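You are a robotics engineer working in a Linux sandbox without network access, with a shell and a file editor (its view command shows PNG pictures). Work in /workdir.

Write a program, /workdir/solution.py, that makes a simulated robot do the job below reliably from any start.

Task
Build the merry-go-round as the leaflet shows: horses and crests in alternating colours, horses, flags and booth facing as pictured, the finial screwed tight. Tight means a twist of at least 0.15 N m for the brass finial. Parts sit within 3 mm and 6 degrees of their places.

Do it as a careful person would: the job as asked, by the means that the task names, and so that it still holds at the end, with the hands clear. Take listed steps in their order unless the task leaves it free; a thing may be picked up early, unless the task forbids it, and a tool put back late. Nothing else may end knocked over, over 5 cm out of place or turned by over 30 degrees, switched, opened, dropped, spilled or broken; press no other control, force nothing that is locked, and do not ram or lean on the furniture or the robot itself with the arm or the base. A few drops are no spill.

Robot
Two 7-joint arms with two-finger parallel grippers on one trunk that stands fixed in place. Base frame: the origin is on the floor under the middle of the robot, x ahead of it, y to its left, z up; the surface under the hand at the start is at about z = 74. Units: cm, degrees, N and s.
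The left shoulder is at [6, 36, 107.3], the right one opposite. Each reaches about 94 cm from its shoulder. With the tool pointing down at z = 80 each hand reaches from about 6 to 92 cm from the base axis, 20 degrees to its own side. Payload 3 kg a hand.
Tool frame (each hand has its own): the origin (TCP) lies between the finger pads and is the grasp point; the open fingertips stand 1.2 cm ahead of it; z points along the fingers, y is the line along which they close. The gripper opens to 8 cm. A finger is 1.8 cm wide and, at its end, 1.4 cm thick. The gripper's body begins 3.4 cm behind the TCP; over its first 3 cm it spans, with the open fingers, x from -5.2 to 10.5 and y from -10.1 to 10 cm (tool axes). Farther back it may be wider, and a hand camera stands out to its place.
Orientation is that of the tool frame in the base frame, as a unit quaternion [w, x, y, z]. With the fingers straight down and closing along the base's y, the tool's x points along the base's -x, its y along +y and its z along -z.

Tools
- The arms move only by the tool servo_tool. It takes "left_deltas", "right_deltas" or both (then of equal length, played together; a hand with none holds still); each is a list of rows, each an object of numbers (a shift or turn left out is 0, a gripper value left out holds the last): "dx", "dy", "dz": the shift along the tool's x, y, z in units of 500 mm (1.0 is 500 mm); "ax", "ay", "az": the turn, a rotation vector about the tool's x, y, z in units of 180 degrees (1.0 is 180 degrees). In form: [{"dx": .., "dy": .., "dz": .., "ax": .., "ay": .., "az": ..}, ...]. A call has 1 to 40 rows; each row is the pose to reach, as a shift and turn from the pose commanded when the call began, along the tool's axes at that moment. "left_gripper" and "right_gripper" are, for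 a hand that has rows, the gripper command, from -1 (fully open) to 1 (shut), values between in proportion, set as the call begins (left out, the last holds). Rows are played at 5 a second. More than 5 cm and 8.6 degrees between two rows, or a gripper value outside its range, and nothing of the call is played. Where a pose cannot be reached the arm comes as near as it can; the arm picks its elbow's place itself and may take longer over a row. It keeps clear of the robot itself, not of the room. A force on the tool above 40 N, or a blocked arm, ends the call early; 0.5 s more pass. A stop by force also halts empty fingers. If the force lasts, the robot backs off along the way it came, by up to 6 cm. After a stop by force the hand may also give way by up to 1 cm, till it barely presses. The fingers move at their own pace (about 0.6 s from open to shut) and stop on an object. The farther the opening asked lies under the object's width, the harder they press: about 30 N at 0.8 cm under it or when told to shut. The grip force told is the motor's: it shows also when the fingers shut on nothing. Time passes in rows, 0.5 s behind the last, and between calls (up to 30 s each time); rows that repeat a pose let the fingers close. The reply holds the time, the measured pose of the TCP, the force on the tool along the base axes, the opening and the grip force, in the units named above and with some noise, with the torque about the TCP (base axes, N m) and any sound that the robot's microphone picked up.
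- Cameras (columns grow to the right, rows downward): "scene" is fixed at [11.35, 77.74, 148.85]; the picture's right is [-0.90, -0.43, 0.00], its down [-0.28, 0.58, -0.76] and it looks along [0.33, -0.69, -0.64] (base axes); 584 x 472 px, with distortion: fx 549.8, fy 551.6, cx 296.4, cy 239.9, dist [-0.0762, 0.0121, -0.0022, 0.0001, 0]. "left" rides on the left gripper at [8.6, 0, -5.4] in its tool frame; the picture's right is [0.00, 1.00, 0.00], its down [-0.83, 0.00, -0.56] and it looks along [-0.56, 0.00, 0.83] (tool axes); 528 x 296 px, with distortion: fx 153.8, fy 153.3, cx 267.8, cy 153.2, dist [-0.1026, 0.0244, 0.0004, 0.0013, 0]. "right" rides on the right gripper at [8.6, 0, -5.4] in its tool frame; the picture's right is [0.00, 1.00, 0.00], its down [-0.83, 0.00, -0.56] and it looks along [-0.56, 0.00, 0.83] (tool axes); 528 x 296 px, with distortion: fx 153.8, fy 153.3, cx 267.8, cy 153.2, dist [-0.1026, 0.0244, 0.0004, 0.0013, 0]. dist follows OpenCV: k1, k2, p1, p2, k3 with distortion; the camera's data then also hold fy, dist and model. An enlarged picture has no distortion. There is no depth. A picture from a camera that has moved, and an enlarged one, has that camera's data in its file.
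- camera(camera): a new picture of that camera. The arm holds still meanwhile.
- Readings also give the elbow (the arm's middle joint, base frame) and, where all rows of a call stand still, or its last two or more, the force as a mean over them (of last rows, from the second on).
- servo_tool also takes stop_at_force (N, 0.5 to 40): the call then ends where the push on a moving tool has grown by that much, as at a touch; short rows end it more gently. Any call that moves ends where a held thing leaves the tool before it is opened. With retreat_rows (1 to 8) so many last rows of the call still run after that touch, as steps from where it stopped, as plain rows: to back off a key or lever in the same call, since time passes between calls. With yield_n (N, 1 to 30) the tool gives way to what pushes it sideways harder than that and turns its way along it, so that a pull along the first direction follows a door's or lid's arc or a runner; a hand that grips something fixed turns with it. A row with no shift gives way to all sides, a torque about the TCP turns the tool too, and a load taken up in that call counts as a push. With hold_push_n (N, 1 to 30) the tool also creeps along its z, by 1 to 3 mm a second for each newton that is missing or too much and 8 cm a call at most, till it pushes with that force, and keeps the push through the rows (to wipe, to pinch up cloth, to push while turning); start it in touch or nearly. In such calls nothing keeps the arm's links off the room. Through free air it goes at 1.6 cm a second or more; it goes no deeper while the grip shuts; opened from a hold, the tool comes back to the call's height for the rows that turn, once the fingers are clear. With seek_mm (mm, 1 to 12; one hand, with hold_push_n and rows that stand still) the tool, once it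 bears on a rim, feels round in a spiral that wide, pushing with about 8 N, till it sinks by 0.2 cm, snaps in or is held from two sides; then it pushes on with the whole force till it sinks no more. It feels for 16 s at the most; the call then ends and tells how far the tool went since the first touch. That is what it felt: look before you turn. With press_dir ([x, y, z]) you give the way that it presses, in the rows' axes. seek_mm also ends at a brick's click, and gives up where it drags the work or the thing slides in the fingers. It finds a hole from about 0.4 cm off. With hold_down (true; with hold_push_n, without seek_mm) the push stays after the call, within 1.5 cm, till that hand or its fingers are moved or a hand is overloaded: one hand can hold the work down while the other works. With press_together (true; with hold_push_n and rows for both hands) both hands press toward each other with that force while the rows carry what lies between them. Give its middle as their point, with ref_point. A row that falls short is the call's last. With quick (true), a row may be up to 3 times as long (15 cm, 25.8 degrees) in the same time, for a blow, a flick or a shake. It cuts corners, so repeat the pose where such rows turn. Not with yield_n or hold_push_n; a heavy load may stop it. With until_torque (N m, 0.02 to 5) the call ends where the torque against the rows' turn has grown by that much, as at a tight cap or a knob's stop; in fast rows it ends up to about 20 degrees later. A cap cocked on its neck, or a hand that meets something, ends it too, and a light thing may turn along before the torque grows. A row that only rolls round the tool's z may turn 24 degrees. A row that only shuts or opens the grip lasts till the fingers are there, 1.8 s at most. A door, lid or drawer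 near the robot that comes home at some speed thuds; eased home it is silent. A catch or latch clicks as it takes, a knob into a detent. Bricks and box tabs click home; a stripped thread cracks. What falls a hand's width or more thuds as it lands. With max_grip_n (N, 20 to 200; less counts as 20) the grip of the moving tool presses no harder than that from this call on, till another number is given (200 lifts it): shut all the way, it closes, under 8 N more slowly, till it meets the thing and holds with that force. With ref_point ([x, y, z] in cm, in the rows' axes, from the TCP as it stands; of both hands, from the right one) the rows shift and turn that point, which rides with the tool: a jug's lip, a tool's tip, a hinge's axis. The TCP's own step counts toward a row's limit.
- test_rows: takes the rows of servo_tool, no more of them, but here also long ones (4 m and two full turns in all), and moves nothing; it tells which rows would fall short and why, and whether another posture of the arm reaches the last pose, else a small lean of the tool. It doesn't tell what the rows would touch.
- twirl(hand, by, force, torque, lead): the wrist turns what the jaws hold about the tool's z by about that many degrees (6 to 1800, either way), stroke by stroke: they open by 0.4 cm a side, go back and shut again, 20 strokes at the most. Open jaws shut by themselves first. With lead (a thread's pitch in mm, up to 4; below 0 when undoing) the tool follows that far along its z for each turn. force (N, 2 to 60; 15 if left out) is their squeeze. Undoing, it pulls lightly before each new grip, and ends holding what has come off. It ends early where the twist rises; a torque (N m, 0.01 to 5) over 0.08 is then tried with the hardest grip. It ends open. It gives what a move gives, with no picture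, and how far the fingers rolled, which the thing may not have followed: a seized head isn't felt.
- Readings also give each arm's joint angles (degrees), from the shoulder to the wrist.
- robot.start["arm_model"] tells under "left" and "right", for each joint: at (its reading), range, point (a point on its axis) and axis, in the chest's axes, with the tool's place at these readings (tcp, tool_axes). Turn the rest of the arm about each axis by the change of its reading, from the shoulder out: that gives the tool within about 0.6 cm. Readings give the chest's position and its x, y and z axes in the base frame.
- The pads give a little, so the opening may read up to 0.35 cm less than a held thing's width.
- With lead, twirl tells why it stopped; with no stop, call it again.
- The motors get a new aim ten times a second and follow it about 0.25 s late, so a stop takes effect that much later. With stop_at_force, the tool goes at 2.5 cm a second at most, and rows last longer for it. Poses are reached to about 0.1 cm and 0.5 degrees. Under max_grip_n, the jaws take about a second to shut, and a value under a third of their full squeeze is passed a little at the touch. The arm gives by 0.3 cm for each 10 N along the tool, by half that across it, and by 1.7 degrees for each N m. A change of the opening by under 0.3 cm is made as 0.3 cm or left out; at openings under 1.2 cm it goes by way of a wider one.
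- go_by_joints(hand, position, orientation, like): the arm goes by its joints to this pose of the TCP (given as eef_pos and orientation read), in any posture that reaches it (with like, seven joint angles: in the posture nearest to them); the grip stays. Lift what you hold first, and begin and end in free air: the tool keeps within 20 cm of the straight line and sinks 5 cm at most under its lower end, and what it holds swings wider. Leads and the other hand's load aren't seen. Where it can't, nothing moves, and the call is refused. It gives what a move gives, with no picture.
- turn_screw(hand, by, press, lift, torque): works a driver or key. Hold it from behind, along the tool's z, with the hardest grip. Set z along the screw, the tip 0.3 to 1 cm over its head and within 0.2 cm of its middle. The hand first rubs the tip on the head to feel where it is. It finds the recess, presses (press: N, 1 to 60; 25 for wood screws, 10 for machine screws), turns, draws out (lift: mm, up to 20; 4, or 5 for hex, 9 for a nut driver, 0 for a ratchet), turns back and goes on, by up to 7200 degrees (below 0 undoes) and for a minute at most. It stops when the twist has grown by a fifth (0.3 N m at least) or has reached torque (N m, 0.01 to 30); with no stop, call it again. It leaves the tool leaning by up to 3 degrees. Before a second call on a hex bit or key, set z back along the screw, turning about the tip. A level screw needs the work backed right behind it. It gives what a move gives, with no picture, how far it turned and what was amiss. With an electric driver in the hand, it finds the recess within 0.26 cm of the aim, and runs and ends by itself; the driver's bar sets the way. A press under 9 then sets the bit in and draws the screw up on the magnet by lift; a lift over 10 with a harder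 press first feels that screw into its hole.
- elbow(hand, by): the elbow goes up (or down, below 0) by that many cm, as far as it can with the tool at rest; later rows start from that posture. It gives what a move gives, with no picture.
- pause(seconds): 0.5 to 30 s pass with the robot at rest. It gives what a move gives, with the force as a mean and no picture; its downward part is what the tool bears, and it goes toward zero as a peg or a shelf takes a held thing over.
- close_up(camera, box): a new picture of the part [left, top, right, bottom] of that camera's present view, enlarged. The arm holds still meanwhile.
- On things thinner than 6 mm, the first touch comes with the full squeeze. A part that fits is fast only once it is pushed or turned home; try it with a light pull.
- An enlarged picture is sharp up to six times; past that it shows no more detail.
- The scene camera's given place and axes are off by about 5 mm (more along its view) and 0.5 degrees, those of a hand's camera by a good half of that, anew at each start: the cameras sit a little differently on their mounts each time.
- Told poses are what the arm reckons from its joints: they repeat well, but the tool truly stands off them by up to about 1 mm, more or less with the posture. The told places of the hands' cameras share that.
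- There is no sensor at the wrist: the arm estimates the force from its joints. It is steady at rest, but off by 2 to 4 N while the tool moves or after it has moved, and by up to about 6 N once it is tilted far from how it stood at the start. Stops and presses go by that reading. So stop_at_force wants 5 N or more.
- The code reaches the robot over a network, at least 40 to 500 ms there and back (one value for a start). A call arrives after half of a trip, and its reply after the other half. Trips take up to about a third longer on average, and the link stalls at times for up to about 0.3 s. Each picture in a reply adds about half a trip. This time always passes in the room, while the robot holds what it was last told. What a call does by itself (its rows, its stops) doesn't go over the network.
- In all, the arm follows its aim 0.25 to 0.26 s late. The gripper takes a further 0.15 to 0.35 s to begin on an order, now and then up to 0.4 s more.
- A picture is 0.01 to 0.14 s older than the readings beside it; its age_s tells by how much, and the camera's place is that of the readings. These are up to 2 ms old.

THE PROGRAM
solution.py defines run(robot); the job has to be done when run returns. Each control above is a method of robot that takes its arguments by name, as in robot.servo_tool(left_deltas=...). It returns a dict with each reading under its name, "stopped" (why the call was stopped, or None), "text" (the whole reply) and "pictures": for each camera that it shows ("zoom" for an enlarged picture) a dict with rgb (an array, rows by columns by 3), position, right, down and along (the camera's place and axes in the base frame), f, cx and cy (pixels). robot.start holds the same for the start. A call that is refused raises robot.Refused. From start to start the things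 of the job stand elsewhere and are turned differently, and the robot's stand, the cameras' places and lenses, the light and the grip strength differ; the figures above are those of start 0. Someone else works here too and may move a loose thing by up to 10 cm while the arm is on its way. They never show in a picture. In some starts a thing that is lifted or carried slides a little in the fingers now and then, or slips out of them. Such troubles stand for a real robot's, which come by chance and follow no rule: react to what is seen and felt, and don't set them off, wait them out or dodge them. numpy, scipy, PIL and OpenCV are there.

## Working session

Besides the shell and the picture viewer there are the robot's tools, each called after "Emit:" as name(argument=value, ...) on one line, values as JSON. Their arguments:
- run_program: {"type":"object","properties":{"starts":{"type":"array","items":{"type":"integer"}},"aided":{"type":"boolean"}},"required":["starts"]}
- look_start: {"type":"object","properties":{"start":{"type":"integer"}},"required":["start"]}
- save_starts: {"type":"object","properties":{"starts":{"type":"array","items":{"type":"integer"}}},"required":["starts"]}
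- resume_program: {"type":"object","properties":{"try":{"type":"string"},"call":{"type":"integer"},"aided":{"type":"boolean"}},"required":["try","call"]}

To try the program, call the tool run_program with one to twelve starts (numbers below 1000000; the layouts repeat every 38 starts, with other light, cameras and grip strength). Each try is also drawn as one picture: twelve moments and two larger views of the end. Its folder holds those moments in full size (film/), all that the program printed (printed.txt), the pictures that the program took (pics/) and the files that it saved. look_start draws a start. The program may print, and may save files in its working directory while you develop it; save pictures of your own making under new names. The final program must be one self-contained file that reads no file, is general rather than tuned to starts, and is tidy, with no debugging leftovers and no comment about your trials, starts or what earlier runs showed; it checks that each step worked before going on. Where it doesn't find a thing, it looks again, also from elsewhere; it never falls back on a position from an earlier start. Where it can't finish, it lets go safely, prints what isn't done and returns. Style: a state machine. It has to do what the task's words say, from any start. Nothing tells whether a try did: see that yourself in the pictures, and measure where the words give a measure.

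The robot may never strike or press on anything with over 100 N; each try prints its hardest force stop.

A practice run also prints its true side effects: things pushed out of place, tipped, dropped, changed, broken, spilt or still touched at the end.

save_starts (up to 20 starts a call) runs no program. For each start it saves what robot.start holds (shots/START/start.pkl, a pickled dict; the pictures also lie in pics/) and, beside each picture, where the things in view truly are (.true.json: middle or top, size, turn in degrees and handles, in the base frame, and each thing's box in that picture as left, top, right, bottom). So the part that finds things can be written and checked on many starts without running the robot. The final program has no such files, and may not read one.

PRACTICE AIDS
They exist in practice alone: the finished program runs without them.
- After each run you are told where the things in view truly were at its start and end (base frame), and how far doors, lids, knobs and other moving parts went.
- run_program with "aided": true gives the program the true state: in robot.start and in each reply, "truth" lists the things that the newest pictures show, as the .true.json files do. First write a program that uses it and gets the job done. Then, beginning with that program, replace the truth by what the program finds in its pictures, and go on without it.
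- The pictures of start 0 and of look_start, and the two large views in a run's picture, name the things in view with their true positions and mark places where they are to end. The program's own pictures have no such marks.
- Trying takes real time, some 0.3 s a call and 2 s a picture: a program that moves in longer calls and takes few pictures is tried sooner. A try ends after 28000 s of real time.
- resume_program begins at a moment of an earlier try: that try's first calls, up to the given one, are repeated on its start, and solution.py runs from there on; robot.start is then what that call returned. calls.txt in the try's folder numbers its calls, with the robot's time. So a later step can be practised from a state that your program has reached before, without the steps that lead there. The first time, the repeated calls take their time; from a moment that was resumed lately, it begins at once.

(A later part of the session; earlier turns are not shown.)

```bash
cd /workdir && sed -n 320,620p src/60_job.py
```

```text
                is_on_stud = thing.kind is FINIAL and move.seat.base and apart(thing.pose, move.seat.pose)[0] < 0.7
                return State.SCREW if is_on_stud else State.LIFT
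            arm.set_gap(move.wide)
        arm.move(drawn_back(pick, HOVER), step=1.0)
        self.failed.append((arm, pick))
        return State.PLAN

    def take_hold(self, force):
        """Shuts the fingers, which draw the part into their middle; tells whether they hold it."""
        move, arm, thing = self.move, self.move.arm, self.move.thing
        if arm.set_gap(0.0, max_grip_n=force) or not self.is_held():
            return False
        offset = untwist(inv(move.grip.pose) @ inv(thing.pose) @ arm.pose) * (1, 0, 1, 0, 1, 0)
        move.held = inv(move.grip.pose @ twist(offset))
        arm.take(thing, move.held)
        return True

    def is_held(self):
        """Whether the fingers press on something as wide as the place of the grip."""
        arm, width = self.move.arm, self.move.grip.width
        return max(width - 0.37, EMPTY_GAP) < arm.gap < width + 0.2 and arm.read("grip_force") > 8

    def find_in_hand(self, views):
        """Measures the held part anew; tells whether it is seen there."""
        move, thing = self.move, self.move.thing
        thing.local, options = move.held, {"frame": views[-1].tool @ shift(z=0.4), "poses": [move.arm.pose @ move.held]}
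        found = self.world.locate(thing, views, GRIPPED, **options)
        if found.edges < 0.72:
            slid = self.world.locate(thing, views, SLID, keep=False, **options)
            if slid.is_fair and slid.edges > found.edges + 0.07:
                found, thing.pose = slid, slid.pose
        if not near(move.held, thing.local, 0.2, 3):
            move.held = thing.local
        return found.is_fair and self.is_held()

    def lift(self):
        arm, thing = self.move.arm, self.move.thing
        arm.move(raised(arm.aim, 1.2), step=0.3)
        arm.move(raised(arm.aim, 1.8), step=0.8)
        return State.CARRY if self.find_in_hand([arm.look_closely(thing.skin)]) else State.PUT_BACK

    # ---- bringing it to its seat

    def over_seat(self, height):
        """The tool's pose that holds the part so high above its seat."""
        return raised(self.move.seat.pose, height) @ inv(self.move.thing.local)

    def height(self):
        return self.move.thing.pose[2, 3] - self.move.seat.pose[2, 3]

    def find_base(self, views):
        """Measures the carousel or the holder as a whole, and then the part that bears the seat."""
        base = self.move.seat.base.thing
        root = base.root
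        level = standing(*root.pose[:2, 3], self.world.level(root.middle), yaw_of(root.pose))
        fits = [self.world.locate(root, views, CLOSE, [level], frame=level)]
        if len(self.world.group(root)) > 1:
            fits.append(self.world.locate(base, views, SEATED, alone=base is root))
        is_there = any(found.is_fair for found in fits)
        if root.kind is PLINTH and not is_there and not self.missing:
            self.lose(root)
        return is_there

    def carry(self):
        """A wide part hides its seat from the camera, so that is looked at from both sides first."""
        arm, thing, seat = self.move.arm, self.move.thing, self.move.seat
        if seat.base and thing.kind in DISCS:
            above = self.over_seat(seat.entry + 6)
            sides = sorted((-16, 16), key=lambda side: apart(above @ shift(y=side), arm.aim))
            stands = [above @ shift(x, side, z) for x, z in ((-3, 0), (3, -5)) for side in sides]
            views = [arm.look_closely(ball(seat.pose[:3, 3], 6), 1.0) for _ in self.visit(arm, stands, 2)]
            if not self.find_base(views):
                return State.PUT_BACK
        arrived = self.is_held() and self.get_to(arm, self.over_seat(seat.entry + 2.5))
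        return State.ALIGN if arrived else State.PUT_BACK

    def align(self):
        arm, thing, seat = self.move.arm, self.move.thing, self.move.seat
        if thing.kind is FINIAL and seat.base:
            back = self.wind_back()
            self.move.held = thing.local = thing.local @ turn(z=-back)
        for height in (seat.entry + 0.6, seat.entry + 0.3):
            views = [arm.look_closely(np.r_[thing.skin, ball(seat.pose[:3, 3], 4)], 1.0)]
            if not self.find_in_hand(views) or seat.base and thing.kind not in DISCS and not self.find_base(views):
                return State.PUT_BACK
            arm.move(self.over_seat(height), step=0.5, angle=3, stop_at_force=8)
        return State.INSERT

    def push_down(self):
        """Lowers the part, going on from wherever a bevel has nudged it, until it is home or stuck."""
        arm, last = self.move.arm, np.inf
        while 0.12 < self.height() < last - 0.08:
            last = self.height()
            arm.move(raised(arm.aim, -last - 0.1), step=0.15, stop_at_force=8)

    def insert(self):
        move, arm, seat = self.move, self.move.arm, self.move.seat
        self.push_down()
        if move.thing.kind is FINIAL and seat.base:
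            return State.SCREW
        if self.height() > 0.25 and seat.base:
            arm.play([arm.aim] * 3, hold_push_n=9, seek_mm=3, press_dir=(-arm.aim[2, :3]).tolist())
            self.push_down()
        if self.height() < 0.35:
            return State.RELEASE
        move.misses += 1
        arm.move(self.over_seat(seat.entry + 2.5), step=0.5)
        return State.CARRY if move.misses < 3 else State.PUT_BACK

    def put_back(self):
        """Gives up a move: the part goes back to where it was taken."""
        move, arm, thing = self.move, self.move.arm, self.move.thing
        self.failed.append((arm, move.pick))
        move.seat = Seat(thing.kind, move.start)
        self.get_to(arm, self.over_seat(move.seat.entry + 2.5))
        self.find_in_hand([arm.look_closely(thing.skin, 1.3)])
        arm.move(self.over_seat(move.seat.entry + 0.3), step=0.5, angle=3, stop_at_force=8)
        self.push_down()
        return State.RELEASE

    def recover(self):
        """A part has slipped out of the fingers, and is looked for under them."""
        thing = self.move.thing
        self.move.arm.let_go(self.move.ajar)
        thing.pose = standing(*thing.pose[:2, 3], self.world.table, yaw_of(thing.pose))
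        return self.lose(thing)

    def release(self):
        arm = self.move.arm
        arm.let_go(self.move.ajar)
        arm.move(drawn_back(arm.aim, 2), drawn_back(arm.aim, HOVER), step=1.0)
        return State.CHECK

    def check(self):
        """Measures how the part has come to rest; where that is in doubt, also from above."""
        arm, thing, seat = self.move.arm, self.move.thing, self.move.seat
        views = [arm.look_closely(np.r_[thing.skin, ball(seat.pose[:3, 3], 4)], 1.1)]
        for again in (False, True):
            if again:
                views += self.look_down_on(arm, thing)
            if seat.base:
                self.find_base(views)
                found = self.world.locate(thing, views, LET_GO, seat.stances, frame=seat.pose, tries=4)
            else:
                upright = standing(*seat.pose[:3, 3], yaw_of(seat.pose))
                found = self.world.locate(thing, views, ROUGH, [seat.pose if lies(seat.pose) else upright])
            if found.is_fair and seat.holds(thing.pose):
                return State.PLAN
        return State.PLAN if self.is_seen(arm, thing, views) else self.lose(thing)

    def straighten(self):
        """Pinches a part that is askew in its socket, which stands it upright. The jolt may tip its neighbours."""
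        move, arm, seat = self.move, self.move.arm, self.move.seat
        aside = inv(move.place) @ move.pick
        if not self.hover(move.pick):
            return State.PLAN
        for back in (2.0, 0.0):
            views = [arm.look_closely(ball(seat.pose[:3, 3], 5), 1.0)]
            if not self.find_base(views) or arm.move(drawn_back(move.place @ aside, back), step=0.5, stop_at_force=8):
                break
        else:
            arm.move(move.place, step=0.2, stop_at_force=8)
            arm.set_gap(0.0, max_grip_n=LIGHT_GRIP)
            if self.height() > 0.2:
                arm.move(raised(arm.aim, 0.05 - self.height()), step=0.15, stop_at_force=8)
        for other in self.seats:
            other.is_new |= other.base is seat.base
        seat.vacate()
        return State.RELEASE

    # ---- the finial

    def wind_back(self):
        """Rolls the wrist back far enough for a stroke; tells by how much."""
        arm = self.move.arm
        back = float(np.clip(arm.joints[6] - arm.chain.range[6, 1] + 30 + STROKE, 1, 300))
        for _ in range(2):
            arm.play([arm.aim @ turn(z=-back / 2 * min(row / 8, 1)) for row in range(1, 10)])
        return back

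    def wind(self, by, **options):
        """Turns the finial about its axis, following the thread."""
        arm, axis = self.move.arm, shift(*self.move.thing.pose[:3, 3])
        angles = np.r_[np.linspace(0, by, int(abs(by) / 8) + 2)[1:], by]
        return arm.play([axis @ standing(0, 0, -PITCH * angle / 360, -angle) @ inv(axis) @ arm.aim
                         for angle in angles], **options)

    def fingers_slide(self):
        """Whether the finial's ribs stay behind as the shut fingers turn on a little."""
        arm, thing = self.move.arm, self.move.thing
        before = arm.look_closely(thing.skin)
        self.wind(4)
        return rib_shift(before, arm.look_closely(thing.skin), thing.local) > 2.2

    def screw(self):
        """One stroke. The shut fingers slide on the finial only at well over the twist that is asked for."""
        move = self.move
        move.strokes += 1
        resists = self.wind(STROKE, until_torque=0.45)
        is_down = self.height() < 0.28
        if is_down:
            if resists:
                self.wind(8)     # a stop backs off a little
            resists = self.fingers_slide()
        move.slides = move.slides + 1 if resists else 0
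        if not self.is_held():
            return State.PUT_BACK
        if move.slides >= 2 and is_down:
            self.is_tight = True
            return State.EASE_BACK
        if move.slides < 4 and move.strokes < MOST_STROKES:
            return State.REGRIP
        move.arm.act("twirl", by=-1800, lead=-10 * PITCH)
        move.strokes = move.slides = 0
        move.misses += 1
        return State.LIFT if move.arm.gap < move.grip.width + 0.2 and move.misses < 3 else State.RELEASE

    def regrip(self):
        move, arm, thing = self.move, self.move.arm, self.move.thing
        arm.let_go(move.ajar)
        self.wind_back()
        views = [arm.look_closely(np.r_[thing.skin, ball(move.seat.pose[:3, 3], 4)], 1.0)]
        self.find_base(views)
        if self.world.locate(thing, views, CLOSE).is_fair:
            thing.pose = standing(*thing.pose[:3, 3], yaw_of(arm.aim @ inv(move.grip.pose)))
            arm.move(thing.pose @ move.grip.pose, step=0.2)
            if self.take_hold(SCREW_GRIP):
                return State.SCREW
        return State.RELEASE

    def ease_back(self):
        """The tight finial has taken the column to the end of its play, and now turns it back to the middle."""
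        arm, seat = self.move.arm, self.move.seat
        column, yaws = seat.base.base.thing, []
        for _ in range(3):
            self.world.locate(column, [arm.look_closely(ball(seat.pose[:3, 3], 7), 1.0)], SEATED)
            yaws.append(yaw_of(column.pose))
            left = COLUMN_PLAY - wrap(yaws[-1] - yaws[0])
            if left < 0.8:
                break
            self.wind(-min(left, 2.5))
        return State.RELEASE

    # ---- the end

    def look_over(self):
        """Pictures of the carousel from above and from round it, by both arms."""
        plinth, views = self.plinth.thing, []
        skin = np.concatenate([thing.skin for thing in self.world.group(plinth)])
        middle, top = (skin.min(0) + skin.max(0)) / 2, np.r_[plinth.pose[:2, 3], skin[:, 2].max() - 5]
        for arm in sorted(self.arms.values(), key=lambda arm: near(arm.aim, rest_pose(arm), 1, 5)):
            side = SIDE[arm.name]
            above = [viewpoint(top, 21, yaw * side, lean) for lean in (-20, 0) for yaw in (50, 90, 0)]
            around = [viewpoint(middle, distance, yaw * side, lean)
                      for distance, lean in ((26, 25), (30, 10)) for yaw in (-15, -75)]
            views += [arm.look_closely(ball(top, 8.5), 1.0) for _ in self.visit(arm, above, 1)]
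            views += [arm.look_closely(skin, 1.05) for _ in self.visit(arm, around, 2)]
        return views

    def inspect(self):
        """Measures each new part in its seat; one that is off and can be taken out is put in anew."""
        world, plinth, views = self.world, self.plinth.thing, self.look_over()
        world.locate(plinth, views, CLOSE)
        for base in dict.fromkeys(seat.base.thing for seat in self.seats if seat.thing and seat.is_new):
            world.locate(base, views, SEATED, alone=base is plinth)
        for seat in self.seats:
            if seat.thing is None or not seat.is_new:
                continue
            thing, seat.is_new = seat.thing, False
            found = world.locate(thing, views, LET_GO, seat.stances, frame=seat.pose, alone=True, keep=False)
            seat.is_off = found.support > 60 and not (found.is_fair and seat.holds(found.pose, 0.3, 6))
            if seat.is_off and thing.kind is not FINIAL and world.group(thing) == [thing]:
                seat.vacate()
                thing.pose = found.pose
                return self.lose(thing)
            if thing.kind.holder and found.is_fair and not seat.is_off:
                thing.pose = found.pose
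        return State.PLAN

    def finish(self):
        """Sets down whatever is still held, and takes both hands clear."""
        for arm in self.arms.values():
            if arm.load:
                arm.move(raised(arm.aim, self.world.table - arm.load.skin[:, 2].min()), step=0.5, stop_at_force=8)
                self.release()
        for arm in self.arms.values():
            self.park(arm)
        return State.DONE


def run(robot):
    Job(robot).run()
```

```bash
cd /workdir && cat dev/tail.py && python dev/sl.py 042_start190 | cut -c1-600 | tail -30; python dev/sl.py 042_start194 | cut -c1-600 | tail -30
```

```text
# ======================= development harness
import pickle, time, os, io, traceback
np.set_printoptions(precision=2,suppress=True,linewidth=200)
LOGF=open('log.txt','w',buffering=1)
def log(*a): print(*a,file=LOGF)
KINDS={k.name:k for k in [MAT,LEAFLET,HORSE_HOLDER,CREST_HOLDER,FLAG_HOLDER,PLINTH,PLATFORM,DECK,CANOPY,COLUMN,*HORSES,*CRESTS,FINIAL,BOOTH,FLAG]}
LAST=['']
class Proxy:
    def __init__(s,robot): s.r=robot; s.n=0; s.start=robot.start; s.Refused=robot.Refused; s.truth=robot.start.get('truth')
    def __getattr__(s,name):
        f=getattr(s.r,name)
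        def g(**k):
            s.n+=1
            try: r=f(**k)
            except s.Refused as e:
                log('  #%d %s REFUSED %s'%(s.n,name,e)); raise
            if r.get('truth'): s.truth=r['truth']
            LAST[0]=r.get('text','')
            if name not in('camera','close_up','test_rows'):
                h=k.get('hand') or ('left' if 'left_deltas' in k else 'right')
                log('  #%d %s %s rows %d t %.0f pos'%(s.n,name,h[0],len(k.get(h+'_deltas',[])),r.get('clock',0)),np.array(r[h+'_eef_pos']),'F',np.array(r[h+'_force']).round(1),'Tz %.2f'%r[h+'_torque'][2],'gap',r[h+'_finger_gap'],'gf',r[h+'_grip_force'],'J',np.array(r[h+'_joint angles']).round().astype(int),('STOP '+str(r['stopped'])) if r['stopped'] else '',' '.join(l for l in r['text'].split('\n') if not l.startswith(('left_','right_','clock','chest')))[:300] if (name!='servo_tool' or r['stopped'] or 'sound' in r['text']) else '')
            return r
        return g
class Pk(pickle.Pickler):
    def persistent_id(s,o):
        if isinstance(o,Kind): return ('k',o.name)
        if isinstance(o,Proxy): return ('r',0)
        if isinstance(o,State): return ('s',o.name)
        if isinstance(o,type) and globals().get(o.__name__) is o: return ('c',o.__name__)
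def unpickle(path,robot):
    class U(pickle.Unpickler):
        def persistent_load(s,p): return {'k':lambda:KINDS[p[1]],'r':lambda:robot,'s':lambda:State[p[1]],'c':lambda:globals()[p[1]]}[p[0]]()
    return U(open(path,'rb')).load()
NV=[0]; JOB=[None]
_view_of=Arm.view_of
def view_of(self,picture):
    v=_view_of(self,picture); v.n=self.robot.n if self.robot.n else -1-(self.name=='right')
    pic={k:picture[k] for k in ('f','fy','cx','cy','dist') if k in picture}
    with open('views.pkl','ab') as f: pickle.dump(dict(n=v.n,hand=self.name,pic=pic,png=cv2.imencode('.png',v.rgb)[1],tool=v.tool,gap=v.gap,mount=v.mount,cast=v.cast,joints=self.joints,truth=self.robot.truth),f)
    return v
Arm.view_of=view_of
TN={'plinth':'plinth','platform':'platform','horse':'horse','column':'column','deck':'deck','crest':'crest','finial':'finial','booth':'booth','flag':'flag','canopy':'canopy'}
def versus(thing):
    T=[t for t in (JOB[0].robot.truth or []) if thing.kind.name.split()[-1] in t['name']]
    if not T: return ''
    t=min(T,key=lambda t:norm(thing.middle-t['centre']))
    return 'TRUE err %s yaw %.1f tilt %s'%(thing.middle-t['centre'],wrap(yaw_of(thing.pose)-t['yaw'],thing.kind.period),t.get('tilt'))
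_locate=World.locate
def locate(self,thing,views,spread,poses=None,**o):
    before=thing.pose; t=time.process_time(); f=_locate(self,thing,views,spread,poses,**o)
    fr=o.get('frame'); fr=shift(*thing.middle) if fr is None else fr
    log('    fit %-11s v%s s%.2f e %.2f p %.2f n %4.0f%s'%(thing.kind.name,[v.n for v in views],spread[0],f.edges,f.paint,f.support,'' if f.is_fair else ' BAD'),'d',untwist(inv(fr)@f.pose@inv(before)@fr) if f.pose is not None else None,'lean %.1f'%tilt_of(f.pose) if f.pose is not None and thing.kind.holder else '',versus(thing),'%.1fs'%(time.process_time()-t))
    with open('fits.pkl','ab') as g: pickle.dump(dict(views=[v.n for v in views],kind=thing.kind.name,before=before,pose=f.pose,world=[(x.kind.name,x.pose,x.rides_on(thing)) for x in self.things]),g)
    return f
World.locate=locate
_gather=World.gather
def gather(self,kinds,count,views,centre,reach,askew=False):
    t=time.process_time(); got=_gather(self,kinds,count,views,centre,reach,askew)
    log('  gather',kinds[0].name,'%d/%d'%(len(got),count),'%.0fs'%(time.process_time()-t))
    for g in got: log('      ',g.kind.name,g.middle,'yaw %.0f tilt %.0f'%(yaw_of(g.pose),tilt_of(g.pose)),versus(g))
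    return got
World.gather=gather
_find_route=find_route
_cf=Arm.can_follow
def can_follow(self,poses):
    r=_cf(self,poses)
    if not r: log("  CANT follow",len(poses),LAST[0][:260].replace("\n"," "))
    return r
Arm.can_follow=can_follow
def find_route(world,arm,goal,gap):
    r=_find_route(world,arm,goal,gap)
    if r is None: log('  NO ROUTE',arm.name,goal[:3,3],'yaw %.0f tilt %.0f'%(wrap(yaw_of(goal)-180),180-tilt_of(goal)))
    return r
_rib=rib_shift
def rib_shift(*a):
    r=_rib(*a); log('  ribs %.1f height %.2f'%(r,JOB[0].height())); return r
_fm=find_mount
def find_mount(*a):
    m,f=_fm(*a); log('  mount',untwist(inv(MOUNT)@m),'e %.2f p %.2f'%(f.edges,f.paint)); return m,f
def run(robot):
    px=Proxy(robot); cfg=eval(open('/workdir/dev/cfg.txt').read())
    if cfg.get('resume'):
        job,state,px.n=unpickle(cfg['resume'],px)
        for arm in job.arms.values(): arm.readings.update(robot.start)
        for q in job.seats: q.__dict__.setdefault('pinches',0)
        for k,v in vars(Job(Proxy(type('R',(),dict(start={**job.arms['left'].readings,'pictures':{n:a.lens for n,a in job.arms.items()}},Refused=None))))).items(): job.__dict__.setdefault(k,v)
    else: job,state=Job(px),State.FIND_PLINTH
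    JOB[0]=job; os.makedirs('st',exist_ok=True); t0=time.time()
    try:
        if cfg.get('hook'): exec(open(cfg['hook']).read(),globals()); state=hook(job,state)
        while state is not State.DONE:
            for arm in job.arms.values():
                for k in ('pictures','truth','text'): arm.readings.pop(k,None)
                arm.lens={**arm.lens,'rgb':np.broadcast_to(np.uint8(0),arm.lens['rgb'].shape)}
            if state in (State.PLAN,State.ALIGN,State.SCREW,State.SEARCH,State.INSPECT,State.CARRY,State.PUT_BACK,State.SURVEY,State.RECOVER,State.STRAIGHTEN,State.EASE_BACK):
                with open('st/%04d_%s.pkl'%(px.n,state.name),'wb') as f: vs=job.move and job.move.views; job.move and setattr(job.move,'views',[]); Pk(f).dump((job,state,px.n)); job.move and setattr(job.move,'views',vs)
            if state.name==cfg.get('until') or sum(s.thing is not None for s in job.seats)>=cfg.get('seats',99) or time.time()-t0>cfg.get('limit',2400): break
            m=job.move; t=time.process_time()
            log('%s call %d real %.0f'%(state.name,px.n,time.time()-t0),*(() if state is not State.APPROACH else (m.thing.kind.name,m.arm.name,'seat' if m.seat in job.seats else 'REST','at',m.thing.middle,'yaws %.0f %.0f leans %.0f %.0f cost %.2f %s'%(wrap(yaw_of(m.pick)-180),wrap(yaw_of(m.place)-180),180-tilt_of(m.pick),180-tilt_of(m.place),m.cost,m.posture))))
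            STATE[0]=state.name
            if state is State.STRAIGHTEN: log('  PINCH',job.seats.index(m.seat),m.arm.name,'yaw %.0f lean %.0f cost %.1f'%(wrap(yaw_of(m.place)-180),180-tilt_of(m.place),m.cost))
            if state is State.PLAN and cfg.get('skip'):
                q=job.next_seat()
                if q and q.attempts>=cfg['skip'] and (q.kind.holder or q.kind is BOOTH): log('  SKIP',q.kind.name); print('SKIP',q.kind.name); job.seats.remove(q); job.missing=[]
            try: state=getattr(job,state.name.lower())()
            except Dropped: state=State.RECOVER
    except Exception:
        log(traceback.format_exc()); print('CRASH',traceback.format_exc()[-300:])
    job.report(); print('seated',sum(s.thing is not None for s in job.seats),'attempts',''.join('%x'%s.attempts for s in job.seats),'pinches',''.join('%x'%s.pinches for s in job.seats),'calls',px.n,'real %.0f cpu %.0f'%(time.time()-t0,time.process_time()),'MB',__import__('resource').getrusage(0).ru_maxrss//1024)
    if cfg.get('after'): exec(open(cfg['after']).read(),globals()); after(job)
# ---- deliberate drops
CFG=eval(open('/workdir/dev/cfg.txt').read()); STATE=['']; DROPS=[None]
_fly=Job.fly
def fly(self,arm,goal,gap=None):
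    if DROPS[0] is None:
        import re; m=re.search(r'start(\d+)',os.getcwd()); log('  cwd',os.getcwd()) if not m else 0
        DROPS[0]=dict(CFG.get('drops',{}).get(int(m[1]) if m else -1,{}))
    k=self.seats.index(self.move.seat) if self.move and self.move.seat in self.seats else None
    if arm.load and k in DROPS[0] and STATE[0]=='CARRY':
        route=find_route(self.world,arm,goal,arm.gap)
        if route:
            share=DROPS[0].pop(k); arm.play(route[:max(1,int(share*len(route)))]); log('  DROP',arm.load.kind.name,arm.load.middle,'over',arm.load.skin[:,2].min()-self.world.table)
            arm.play([arm.aim],gap=arm.gap+1.0); arm.play([arm.aim]*2,gap=0.0)
    return _fly(self,arm,goal,gap)
Job.fly=fly
#127 brown horse r y1>60:
#148 white horse r y-1>121:
#167 brown horse l y1>-179:
#189 white horse l y0>-119:
#210 brown horse l y1>-59: [CHE horse v230 e0.85 p0.96 d[ 0. -0.28 0.03 -3.01 -0.39 0.47]] INSPECT
#251 column r y-27>0: [APP column v257 e0.92 p0.92 d[-0.01 0.01 0.07 0.03 -0.08 2.86]] <INS #270 STOP stopped in ro>
#273 upper deck r y27>0: <INS #295 STOP stopped in ro> <INS #296 STOP stopped in ro> <INS #298 STOP stopped in ro> [CHE deck v301 e0.86 p0.89 d[-0.02 -0.04 -0.3 -0.08 -0.04 0.18]]
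#301 blue crest r y94>89:
#320 teal crest r y93>-30:
#339 blue crest r y93>31:
#358 teal crest r y93>90:
#377 blue crest r y-87>-30: [CHE crest v399 e0.94 p0.00 d[ 0.03 -0.01 0.21 0.13 -0.06 0.26]]
#399 teal crest r y94>29:
#421 canopy l y-3>15: [CAR plinth v438 e0.61 p0.88 d[-0.11 -0.25 0.05 -0.58 0.36 -0.48]] [CAR column v438 e0.61 p0.88]
#448 finial r y90>-0: <INS #468 STOP stopped in ro> <INS #469 STOP stopped in ro> [REG plinth v475 e0.77 p0.91 d[ 0.02 -0.05 0.02 -0.04 0.01 -4.52]] r0.0/0.26 r0.0/0.21 r0.0/0.17 r0.0/0.09 r0.8/0.04 <SCR #557 STOP stopped in ro> r4.0/0.03 <SCR #568 STOP stopped in ro> r4.0/0.01
#580 booth r y-122>-4 l30>30: [ALI plinth v601 e0.67 p0.59 d[-0.09 0.11 0.08 -0.25 -0.53 4.46]] <INS #605 STOP stopped in ro> <INS #606 STOP stopped in ro> <INS #607 STOP stopped in ro> <INS #608 STOP stopped in ro>
#611 flag r REST y93>-87 l30>30: [APP flag v617 e0.83 p0.05 d[ 0.24 0.02 0.07 -0.31 -2.74 -0.93]] <CAR #625 STOP stopped in ro> RECOVER SEARCH <SEA no route> <SEA no route> [SEA flag v643 e0.44 p0.67 d[ 1.06 1.99 -0. -0.01 -0.25 13.76]] [SEA flag v643 e0.28 p0.00 BAD d[ 1.67 -0.7 0.01 -0.15 -1.2 -14.92]] {flag 1/2} (flag [ 41.45 -44.21 78.11] yaw 165 tilt 0) {flag 1/1} (flag [ 39.22 -39.39 76.18] yaw -116 tilt 102) [SEA flag v655 e0.33 p0.49 BAD d[-0.01 0.26 -0.11 -0.69 -0.42 -0.43]]
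#655 flag r y-106>0 l40>40: <INS #679 STOP stopped in ro>
#682 flag r REST y-16>-46:
#693 flag r REST y164>134:
#702 flag r REST y-17>-17:
#722 flag r REST y-17>92 l29>60: [LIF flag v739 e0.53 p0.28 d[-0.39 -0.01 -0.21 0.33 -9.43 -0.12]] [ALI holder v742 e0.00 p0.00 BAD] PUT_BACK <PUT #747 STOP stopped in ro> [CHE flag v751 e0.88 p0.00 d[ 0.22 -0.07 -0.19 -0.26 0.57 0.13]]
#751 flag r REST y161>93 l27>60: [ALI holder v766 e0.24 p0.00 BAD] PUT_BACK
#774 flag r REST y-18>-78: [ALI flag v791 e0.99 p0.14 d[ 0.13 -0.01 0.03 0.2 4.53 -0.07]]
#796 flag r REST y-78>93 l27>60:
#805 flag r REST y-78>93 l21>60: [ALI holder v823 e0.61 p0.00 BAD] PUT_BACK
#832 flag r REST y102>-87 l51>30: <APP #835 STOP stopped in ro> [ALI holder v851 e0.21 p0.00 BAD] PUT_BACK <PUT #857 STOP stopped in ro>
#860 flag r REST y101>93 l21>60: [ALI holder v875 e0.24 p0.00 BAD] PUT_BACK
#883 flag r REST y-79>-19 l9>9:
#903 flag r REST y162>93 l52>30: [ALI holder v916 e0.22 p0.00 BAD] PUT_BACK <PUT #918 STOP stopped in ro> RECOVER SEARCH <SEA no route> [SEA flag v935 e0.24 p0.01 BAD d[-0.5 0.23 -0. -0.3 0.47 1.07]] {flag 0/1} {flag 0/1} <SEA no route> {flag 1/1} (flag [ 42.58 -14.93 74.12] yaw 90 tilt 90) {flag 1/1} (flag [ 42.64 -14.89 74.12] yaw 90 tilt 90) SEARCH <SEA no route> [SEA flag v984 e0.39 p0.00 BAD d[ -1.16 -0.56 -0.04 179.97 -2.13 0.34]] {flag 1/1} (flag [ 46.36 -11.62 77.57] yaw 139 tilt 0) [SEA flag v991 e0.37 p0.00 BAD] {flag 0/0} FINISH
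 FIND_PLINTH m0.88 m0.87 (canopy [53.37 9.95 76.18] yaw 21 tilt 6) (finial [ 56.03 -41.38 75.95] yaw 167 tilt 90)
#58 plinth r REST y-7>0:
#80 platform l y-7>15: <CAR no route> [ALI platform v100 e0.81 p0.97 d[-0. 0.01 0.03 -0.12 0.03 3. ]] [ALI platform v102 e0.84 p0.97 d[-0. 0.01 0.02 -0.15 -0.07 2.94]]
#107 white horse l y0>-0:
#126 brown horse l y1>60:
#145 white horse l y-0>120:
#165 brown horse l y0>-179:
#186 white horse l y1>-119:
#206 brown horse l y0>-59: [ALI horse v218 e0.51 p0.63] [ALI horse v218 e0.86 p0.91 d[-0. 0. 0.62 -0.04 -0.07 -0.21]] INSPECT
#246 column r y-30>-0: [APP column v249 e0.88 p0.93 d[-0.09 0.02 0.13 0. -0.17 -3.86]]
#265 upper deck r y-0>-1:
#293 blue crest r y90>89:
#312 teal crest r y-90>-31:
#332 blue crest r y89>29:
#351 teal crest r y90>90:
#370 blue crest r y89>-30: <CAR #381 STOP stopped in ro> RECOVER SEARCH [SEA crest v398 e0.16 p0.00 BAD d[-0.62 1.5 0.01 -0.02 -0.09 5.6 ]] {crest 1/1} (blue crest [ 72.63 -27.64 74.9 ] yaw -157 tilt 90) {crest 0/0}
#404 blue crest r REST y23>60 l30>30: <GRA #414 STOP stopped in ro>
#419 blue crest r REST y-157>-120 l30>30: [APP crest v423 e0.93 p1.00 d[ 1.16 0.12 0.01 -0.11 -0.28 -8.64]]
#423 blue crest r REST y104>150 l25>25: <GRA #432 STOP stopped in ro>
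#448 blue crest r REST y-30>-90 l25>25: <GRA #459 STOP stopped in ro> [GRA crest v455 e0.61 p1.00]
#475 blue crest r REST y-90>-30 l25>25: <GRA #485 STOP stopped in ro>
#501 blue crest r REST y-30>-90 l25>25: <GRA #511 STOP stopped in ro>
#527 blue crest r REST y-90>-30 l25>25: <GRA #537 STOP stopped in ro>
#553 blue crest r REST y-30>-90 l25>25: <GRA #563 STOP stopped in ro>
#579 blue crest r REST y-90>-30 l25>25: <GRA #589 STOP stopped in ro>
#605 blue crest r REST y-30>-90 l25>25: <GRA #615 STOP stopped in ro> <CAR #623 STOP stopped in ro> RECOVER SEARCH [SEA crest v640 e0.45 p0.84 d[-0.86 0.3 -0.09 -0.05 0.35 22.54]] {crest 1/1} (blue crest [ 69.02 -48.38 74.9 ] yaw -131 tilt 90) {crest 0/0}
#646 blue crest r REST y-41>0 l30>30: <GRA #656 STOP stopped in ro>
#672 blue crest r REST y0>-60 l30>30: <GRA #682 STOP stopped in ro>
#698 blue crest r REST y-59>0 l25>25: <GRA #708 STOP stopped in ro>
#724 blue crest r REST y-0>-60 l30>30: <GRA #734 STOP stopped in ro> FINISH
```

```bash
cd /workdir && ls runs/042_start190 runs/042_start194; cat dev/st.py; cat dev/r1.py; cat dev/mv.py | head -60
```

```text
runs/042_start190:
calls.txt
film
film.png
fits.pkl
log.txt
pics
printed.txt
solution.py
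st
views.pkl

runs/042_start194:
calls.txt
film
film.png
fits.pkl
log.txt
pics
printed.txt
solution.py
st
views.pkl
import sys; sys.path.insert(0,'/workdir/dev')
import lib; from vf import *
def loadstate(r,n):
    path=glob.glob(rdir(r)+'/st/%04d_*.pkl'%n)[0]
    class U(pickle.Unpickler):
        def persistent_load(s,p): return {'k':lambda:KINDS[p[1]],'r':lambda:None,'s':lambda:State[p[1]],'c':lambda:getattr(lib,p[1])}[p[0]]()
    job=U(open(path,'rb')).load()[0]
    for a in job.arms.values():
        a.__dict__.setdefault("load",None)
        tool,points,_=a.chain.forward(a.chain.at); a.chain.shoulder,a.chain.wrist=points[1],carry(inv(tool),points[4])
    return job
def why(job,room,tool,gap):
    out=[]
    for t in job.world.things+['clutter']:
        w=World(job.world.table); w.things=job.world.all_of(MAT)
        if t=='clutter': w.clutter=job.world.clutter
        else: w.things=w.things+[t]
        try: c=Room(w).of_hand(tool,gap)
        except Exception: continue
        if c<0.6: out.append((t if t=='clutter' else t.kind.name,round(c,2)))
    return out
def show(m,t):
    if m is None: return 'NONE %.0fs'%(time.time()-t)
    return '%s %s%s y%.0f>%.0f l%.0f>%.0f c%.1f %.0fs'%(m.thing.kind.name,m.arm.name[0],'' if m.posture is None else '@%d'%m.posture[0],wrap(yaw_of(m.pick)-180),wrap(yaw_of(m.place)-180),180-tilt_of(m.pick),180-tilt_of(m.place),m.cost,time.time()-t)
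def goto(job,m):
    a=m.arm
    if m.posture is not None: a.aim=rest_pose(a); j=m.posture
    else: j=a.joints
    p=Path([a.aim],[j]).on_to(a.chain,raised(m.pick,10),m.pick,raised(m.pick,10),raised(m.place,10),m.place,drawn_back(m.place,6))
    for o in job.arms.values():
        o.aim=rest_pose(o); o.readings[o.name+'_joint angles']=rest_postures(o)[0]
    if p: a.aim=p.poses[-1]; a.readings[a.name+'_joint angles']=p.postures[-1]
def land(W,th,pose):
    k=th.kind; mid=carry(pose,k.shape.middle); t=tilt_of(pose)
    if t<20: return standing(*pose[:2,3],W.level(pose[:3,3]),yaw_of(pose))
    if k.holder and abs(pose[2,1])<0.99:
        f=pose[:3,1]*(np.sign(pose[2,1]) or 1); ax=np.cross(f,(0,0,1)); pose=shift(*mid)@turn(*(unit(ax)*np.degrees(np.arccos(f[2]))))@shift(*-mid)@pose
    return raised(pose,float(W.level(mid))-k.shape.lowest(pose))
def dryrun(job,quiet=False,upto=99):
    W=job.world; out=[]; job.is_tight=True; job.failed=[]; fails=0
    for n in range(60):
        seat=job.next_seat()
        if seat is None or job.seats.index(seat)>=upto: break
        if not job.free(seat.kind): W.add(seat.kind,seat.pose); out.append('unseen '+seat.kind.name); continue
        t=time.time(); seat.attempts+=1; m=next(filter(None,job.moves_for(seat)),None)
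        if not quiet or m is None or (m.seat is not seat and m.thing.kind is not PLINTH) or m.cost>5 or time.time()-t>10: out.append(('' if m is None or m.seat is seat else 'SEAT ' if m.seat in job.seats else 'REST%d '%tilt_of(m.seat.pose))+(seat.kind.name+' ' if m is None else '')+show(m,t))
        if m is None: seat.attempts+=2
        if m is None and seat.attempts>5 or seat.attempts>9: job.free(seat.kind)[-1].pose=seat.pose; out.append('GIVEUP')
        if m is None: continue
        for o in job.seats:
            if o.thing is m.thing: o.vacate()
        goto(job,m); m.thing.pose=m.seat.pose if m.seat.base or m.thing.kind is PLINTH else land(W,m.thing,m.seat.pose)
    return out
from st import *
from p4 import desc
import os
def explain(job,th,margin=0.6):
    P=Planner(job.world,job.arms.values(),[],margin)
    print(th.kind.name,th.middle,'yaw %.0f tilt %.0f'%(yaw_of(th.pose),tilt_of(th.pose)),'near',[(t.kind.name,(t.middle-th.middle).round().astype(int).tolist()) for t in job.world.things if t is not th and norm(t.middle-th.middle)<20 and (t.kind.grips or t.kind is MAT)][:6])
    rows={}
    for st in th.kind.alike(th.pose):
      for g in th.kind.grips:
        p=st@g.pose
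        if not is_workable(p): continue
        r=[a.name[0] for a in job.arms.values() if a.chain.reaches(p)]
        s,gap=P.opening(P.room_without(),p,g)
        k=(desc(p),g.width,round(p[2,1],1))
        if k not in rows or s>rows[k][0]: rows[k]=(round(s,2),k,''.join(r),why(job,None,p,gap)[-2:] if s<0.15 else '')
    for r in sorted(rows.values(),reverse=True)[:10]: print('  ',r)
def first(r):
    d=rdir(r); f=sorted(glob.glob(d+'/st/*_PLAN.pkl'))[0]; job=loadstate(r,int(os.path.basename(f)[:4]))
    for s,l in zip(job.seats[-3:],(BOOTH_SEAT,*FLAG_SEATS)): s.local=l
    for th in job.world.all_of(FINIAL):
        fix={'030_start36':((57.94,-8.37),-150),'030_start63':((41.3,-32.75),-20)}.get(r)
        if fix: th.pose=standing(*fix[0],job.world.table,fix[1])@FINIAL.rests()[2]
    return job
if __name__=='__main__':
    job=first(sys.argv[1]); dryrun(job,True,16); print('plinth',job.plinth.thing.middle,yaw_of(job.plinth.thing.pose)); explain(job,job.world.all_of(FINIAL)[0])
"""python mv.py RUN:n[r] ... -> pics/a.png ; crops to the last fitted thing with 'c'"""
from vf import *
ims=[]; cache={}
for a in sys.argv[1:]:
    r,n=a.split(':'); r=r if '_' in r else glob.glob('/workdir/runs/*_start'+r)[-1].split('/')[-1]
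    if r not in cache: cache={r:(getviews(r),list(many(rdir(r)+'/fits.pkl')))}
    V,F=cache[r]; k=int(n.rstrip('rb')); k=min(V,key=lambda q:abs(q-k)); v=asview(V[k]); fs=[f for f in F if k in f['views']]; items=[]
    if fs and not n.endswith('r'): items=[(KINDS[q].shape,p) for q,p,_ in fs[-1]['world'] if q not in('mat','leaflet')]
    cover=np.concatenate([carry(p,s.triangles) for s,p in items]+[carry(v.tool,hand_triangles(v.gap))])
    ims.append(overlay(v,items,1.2 if len(sys.argv)>5 else 1.6,cover)[::-1,::-1])
mont(ims,3 if len(ims)>4 else min(len(ims),2),1,'/workdir/pics/a.png',sys.argv[1:])
```

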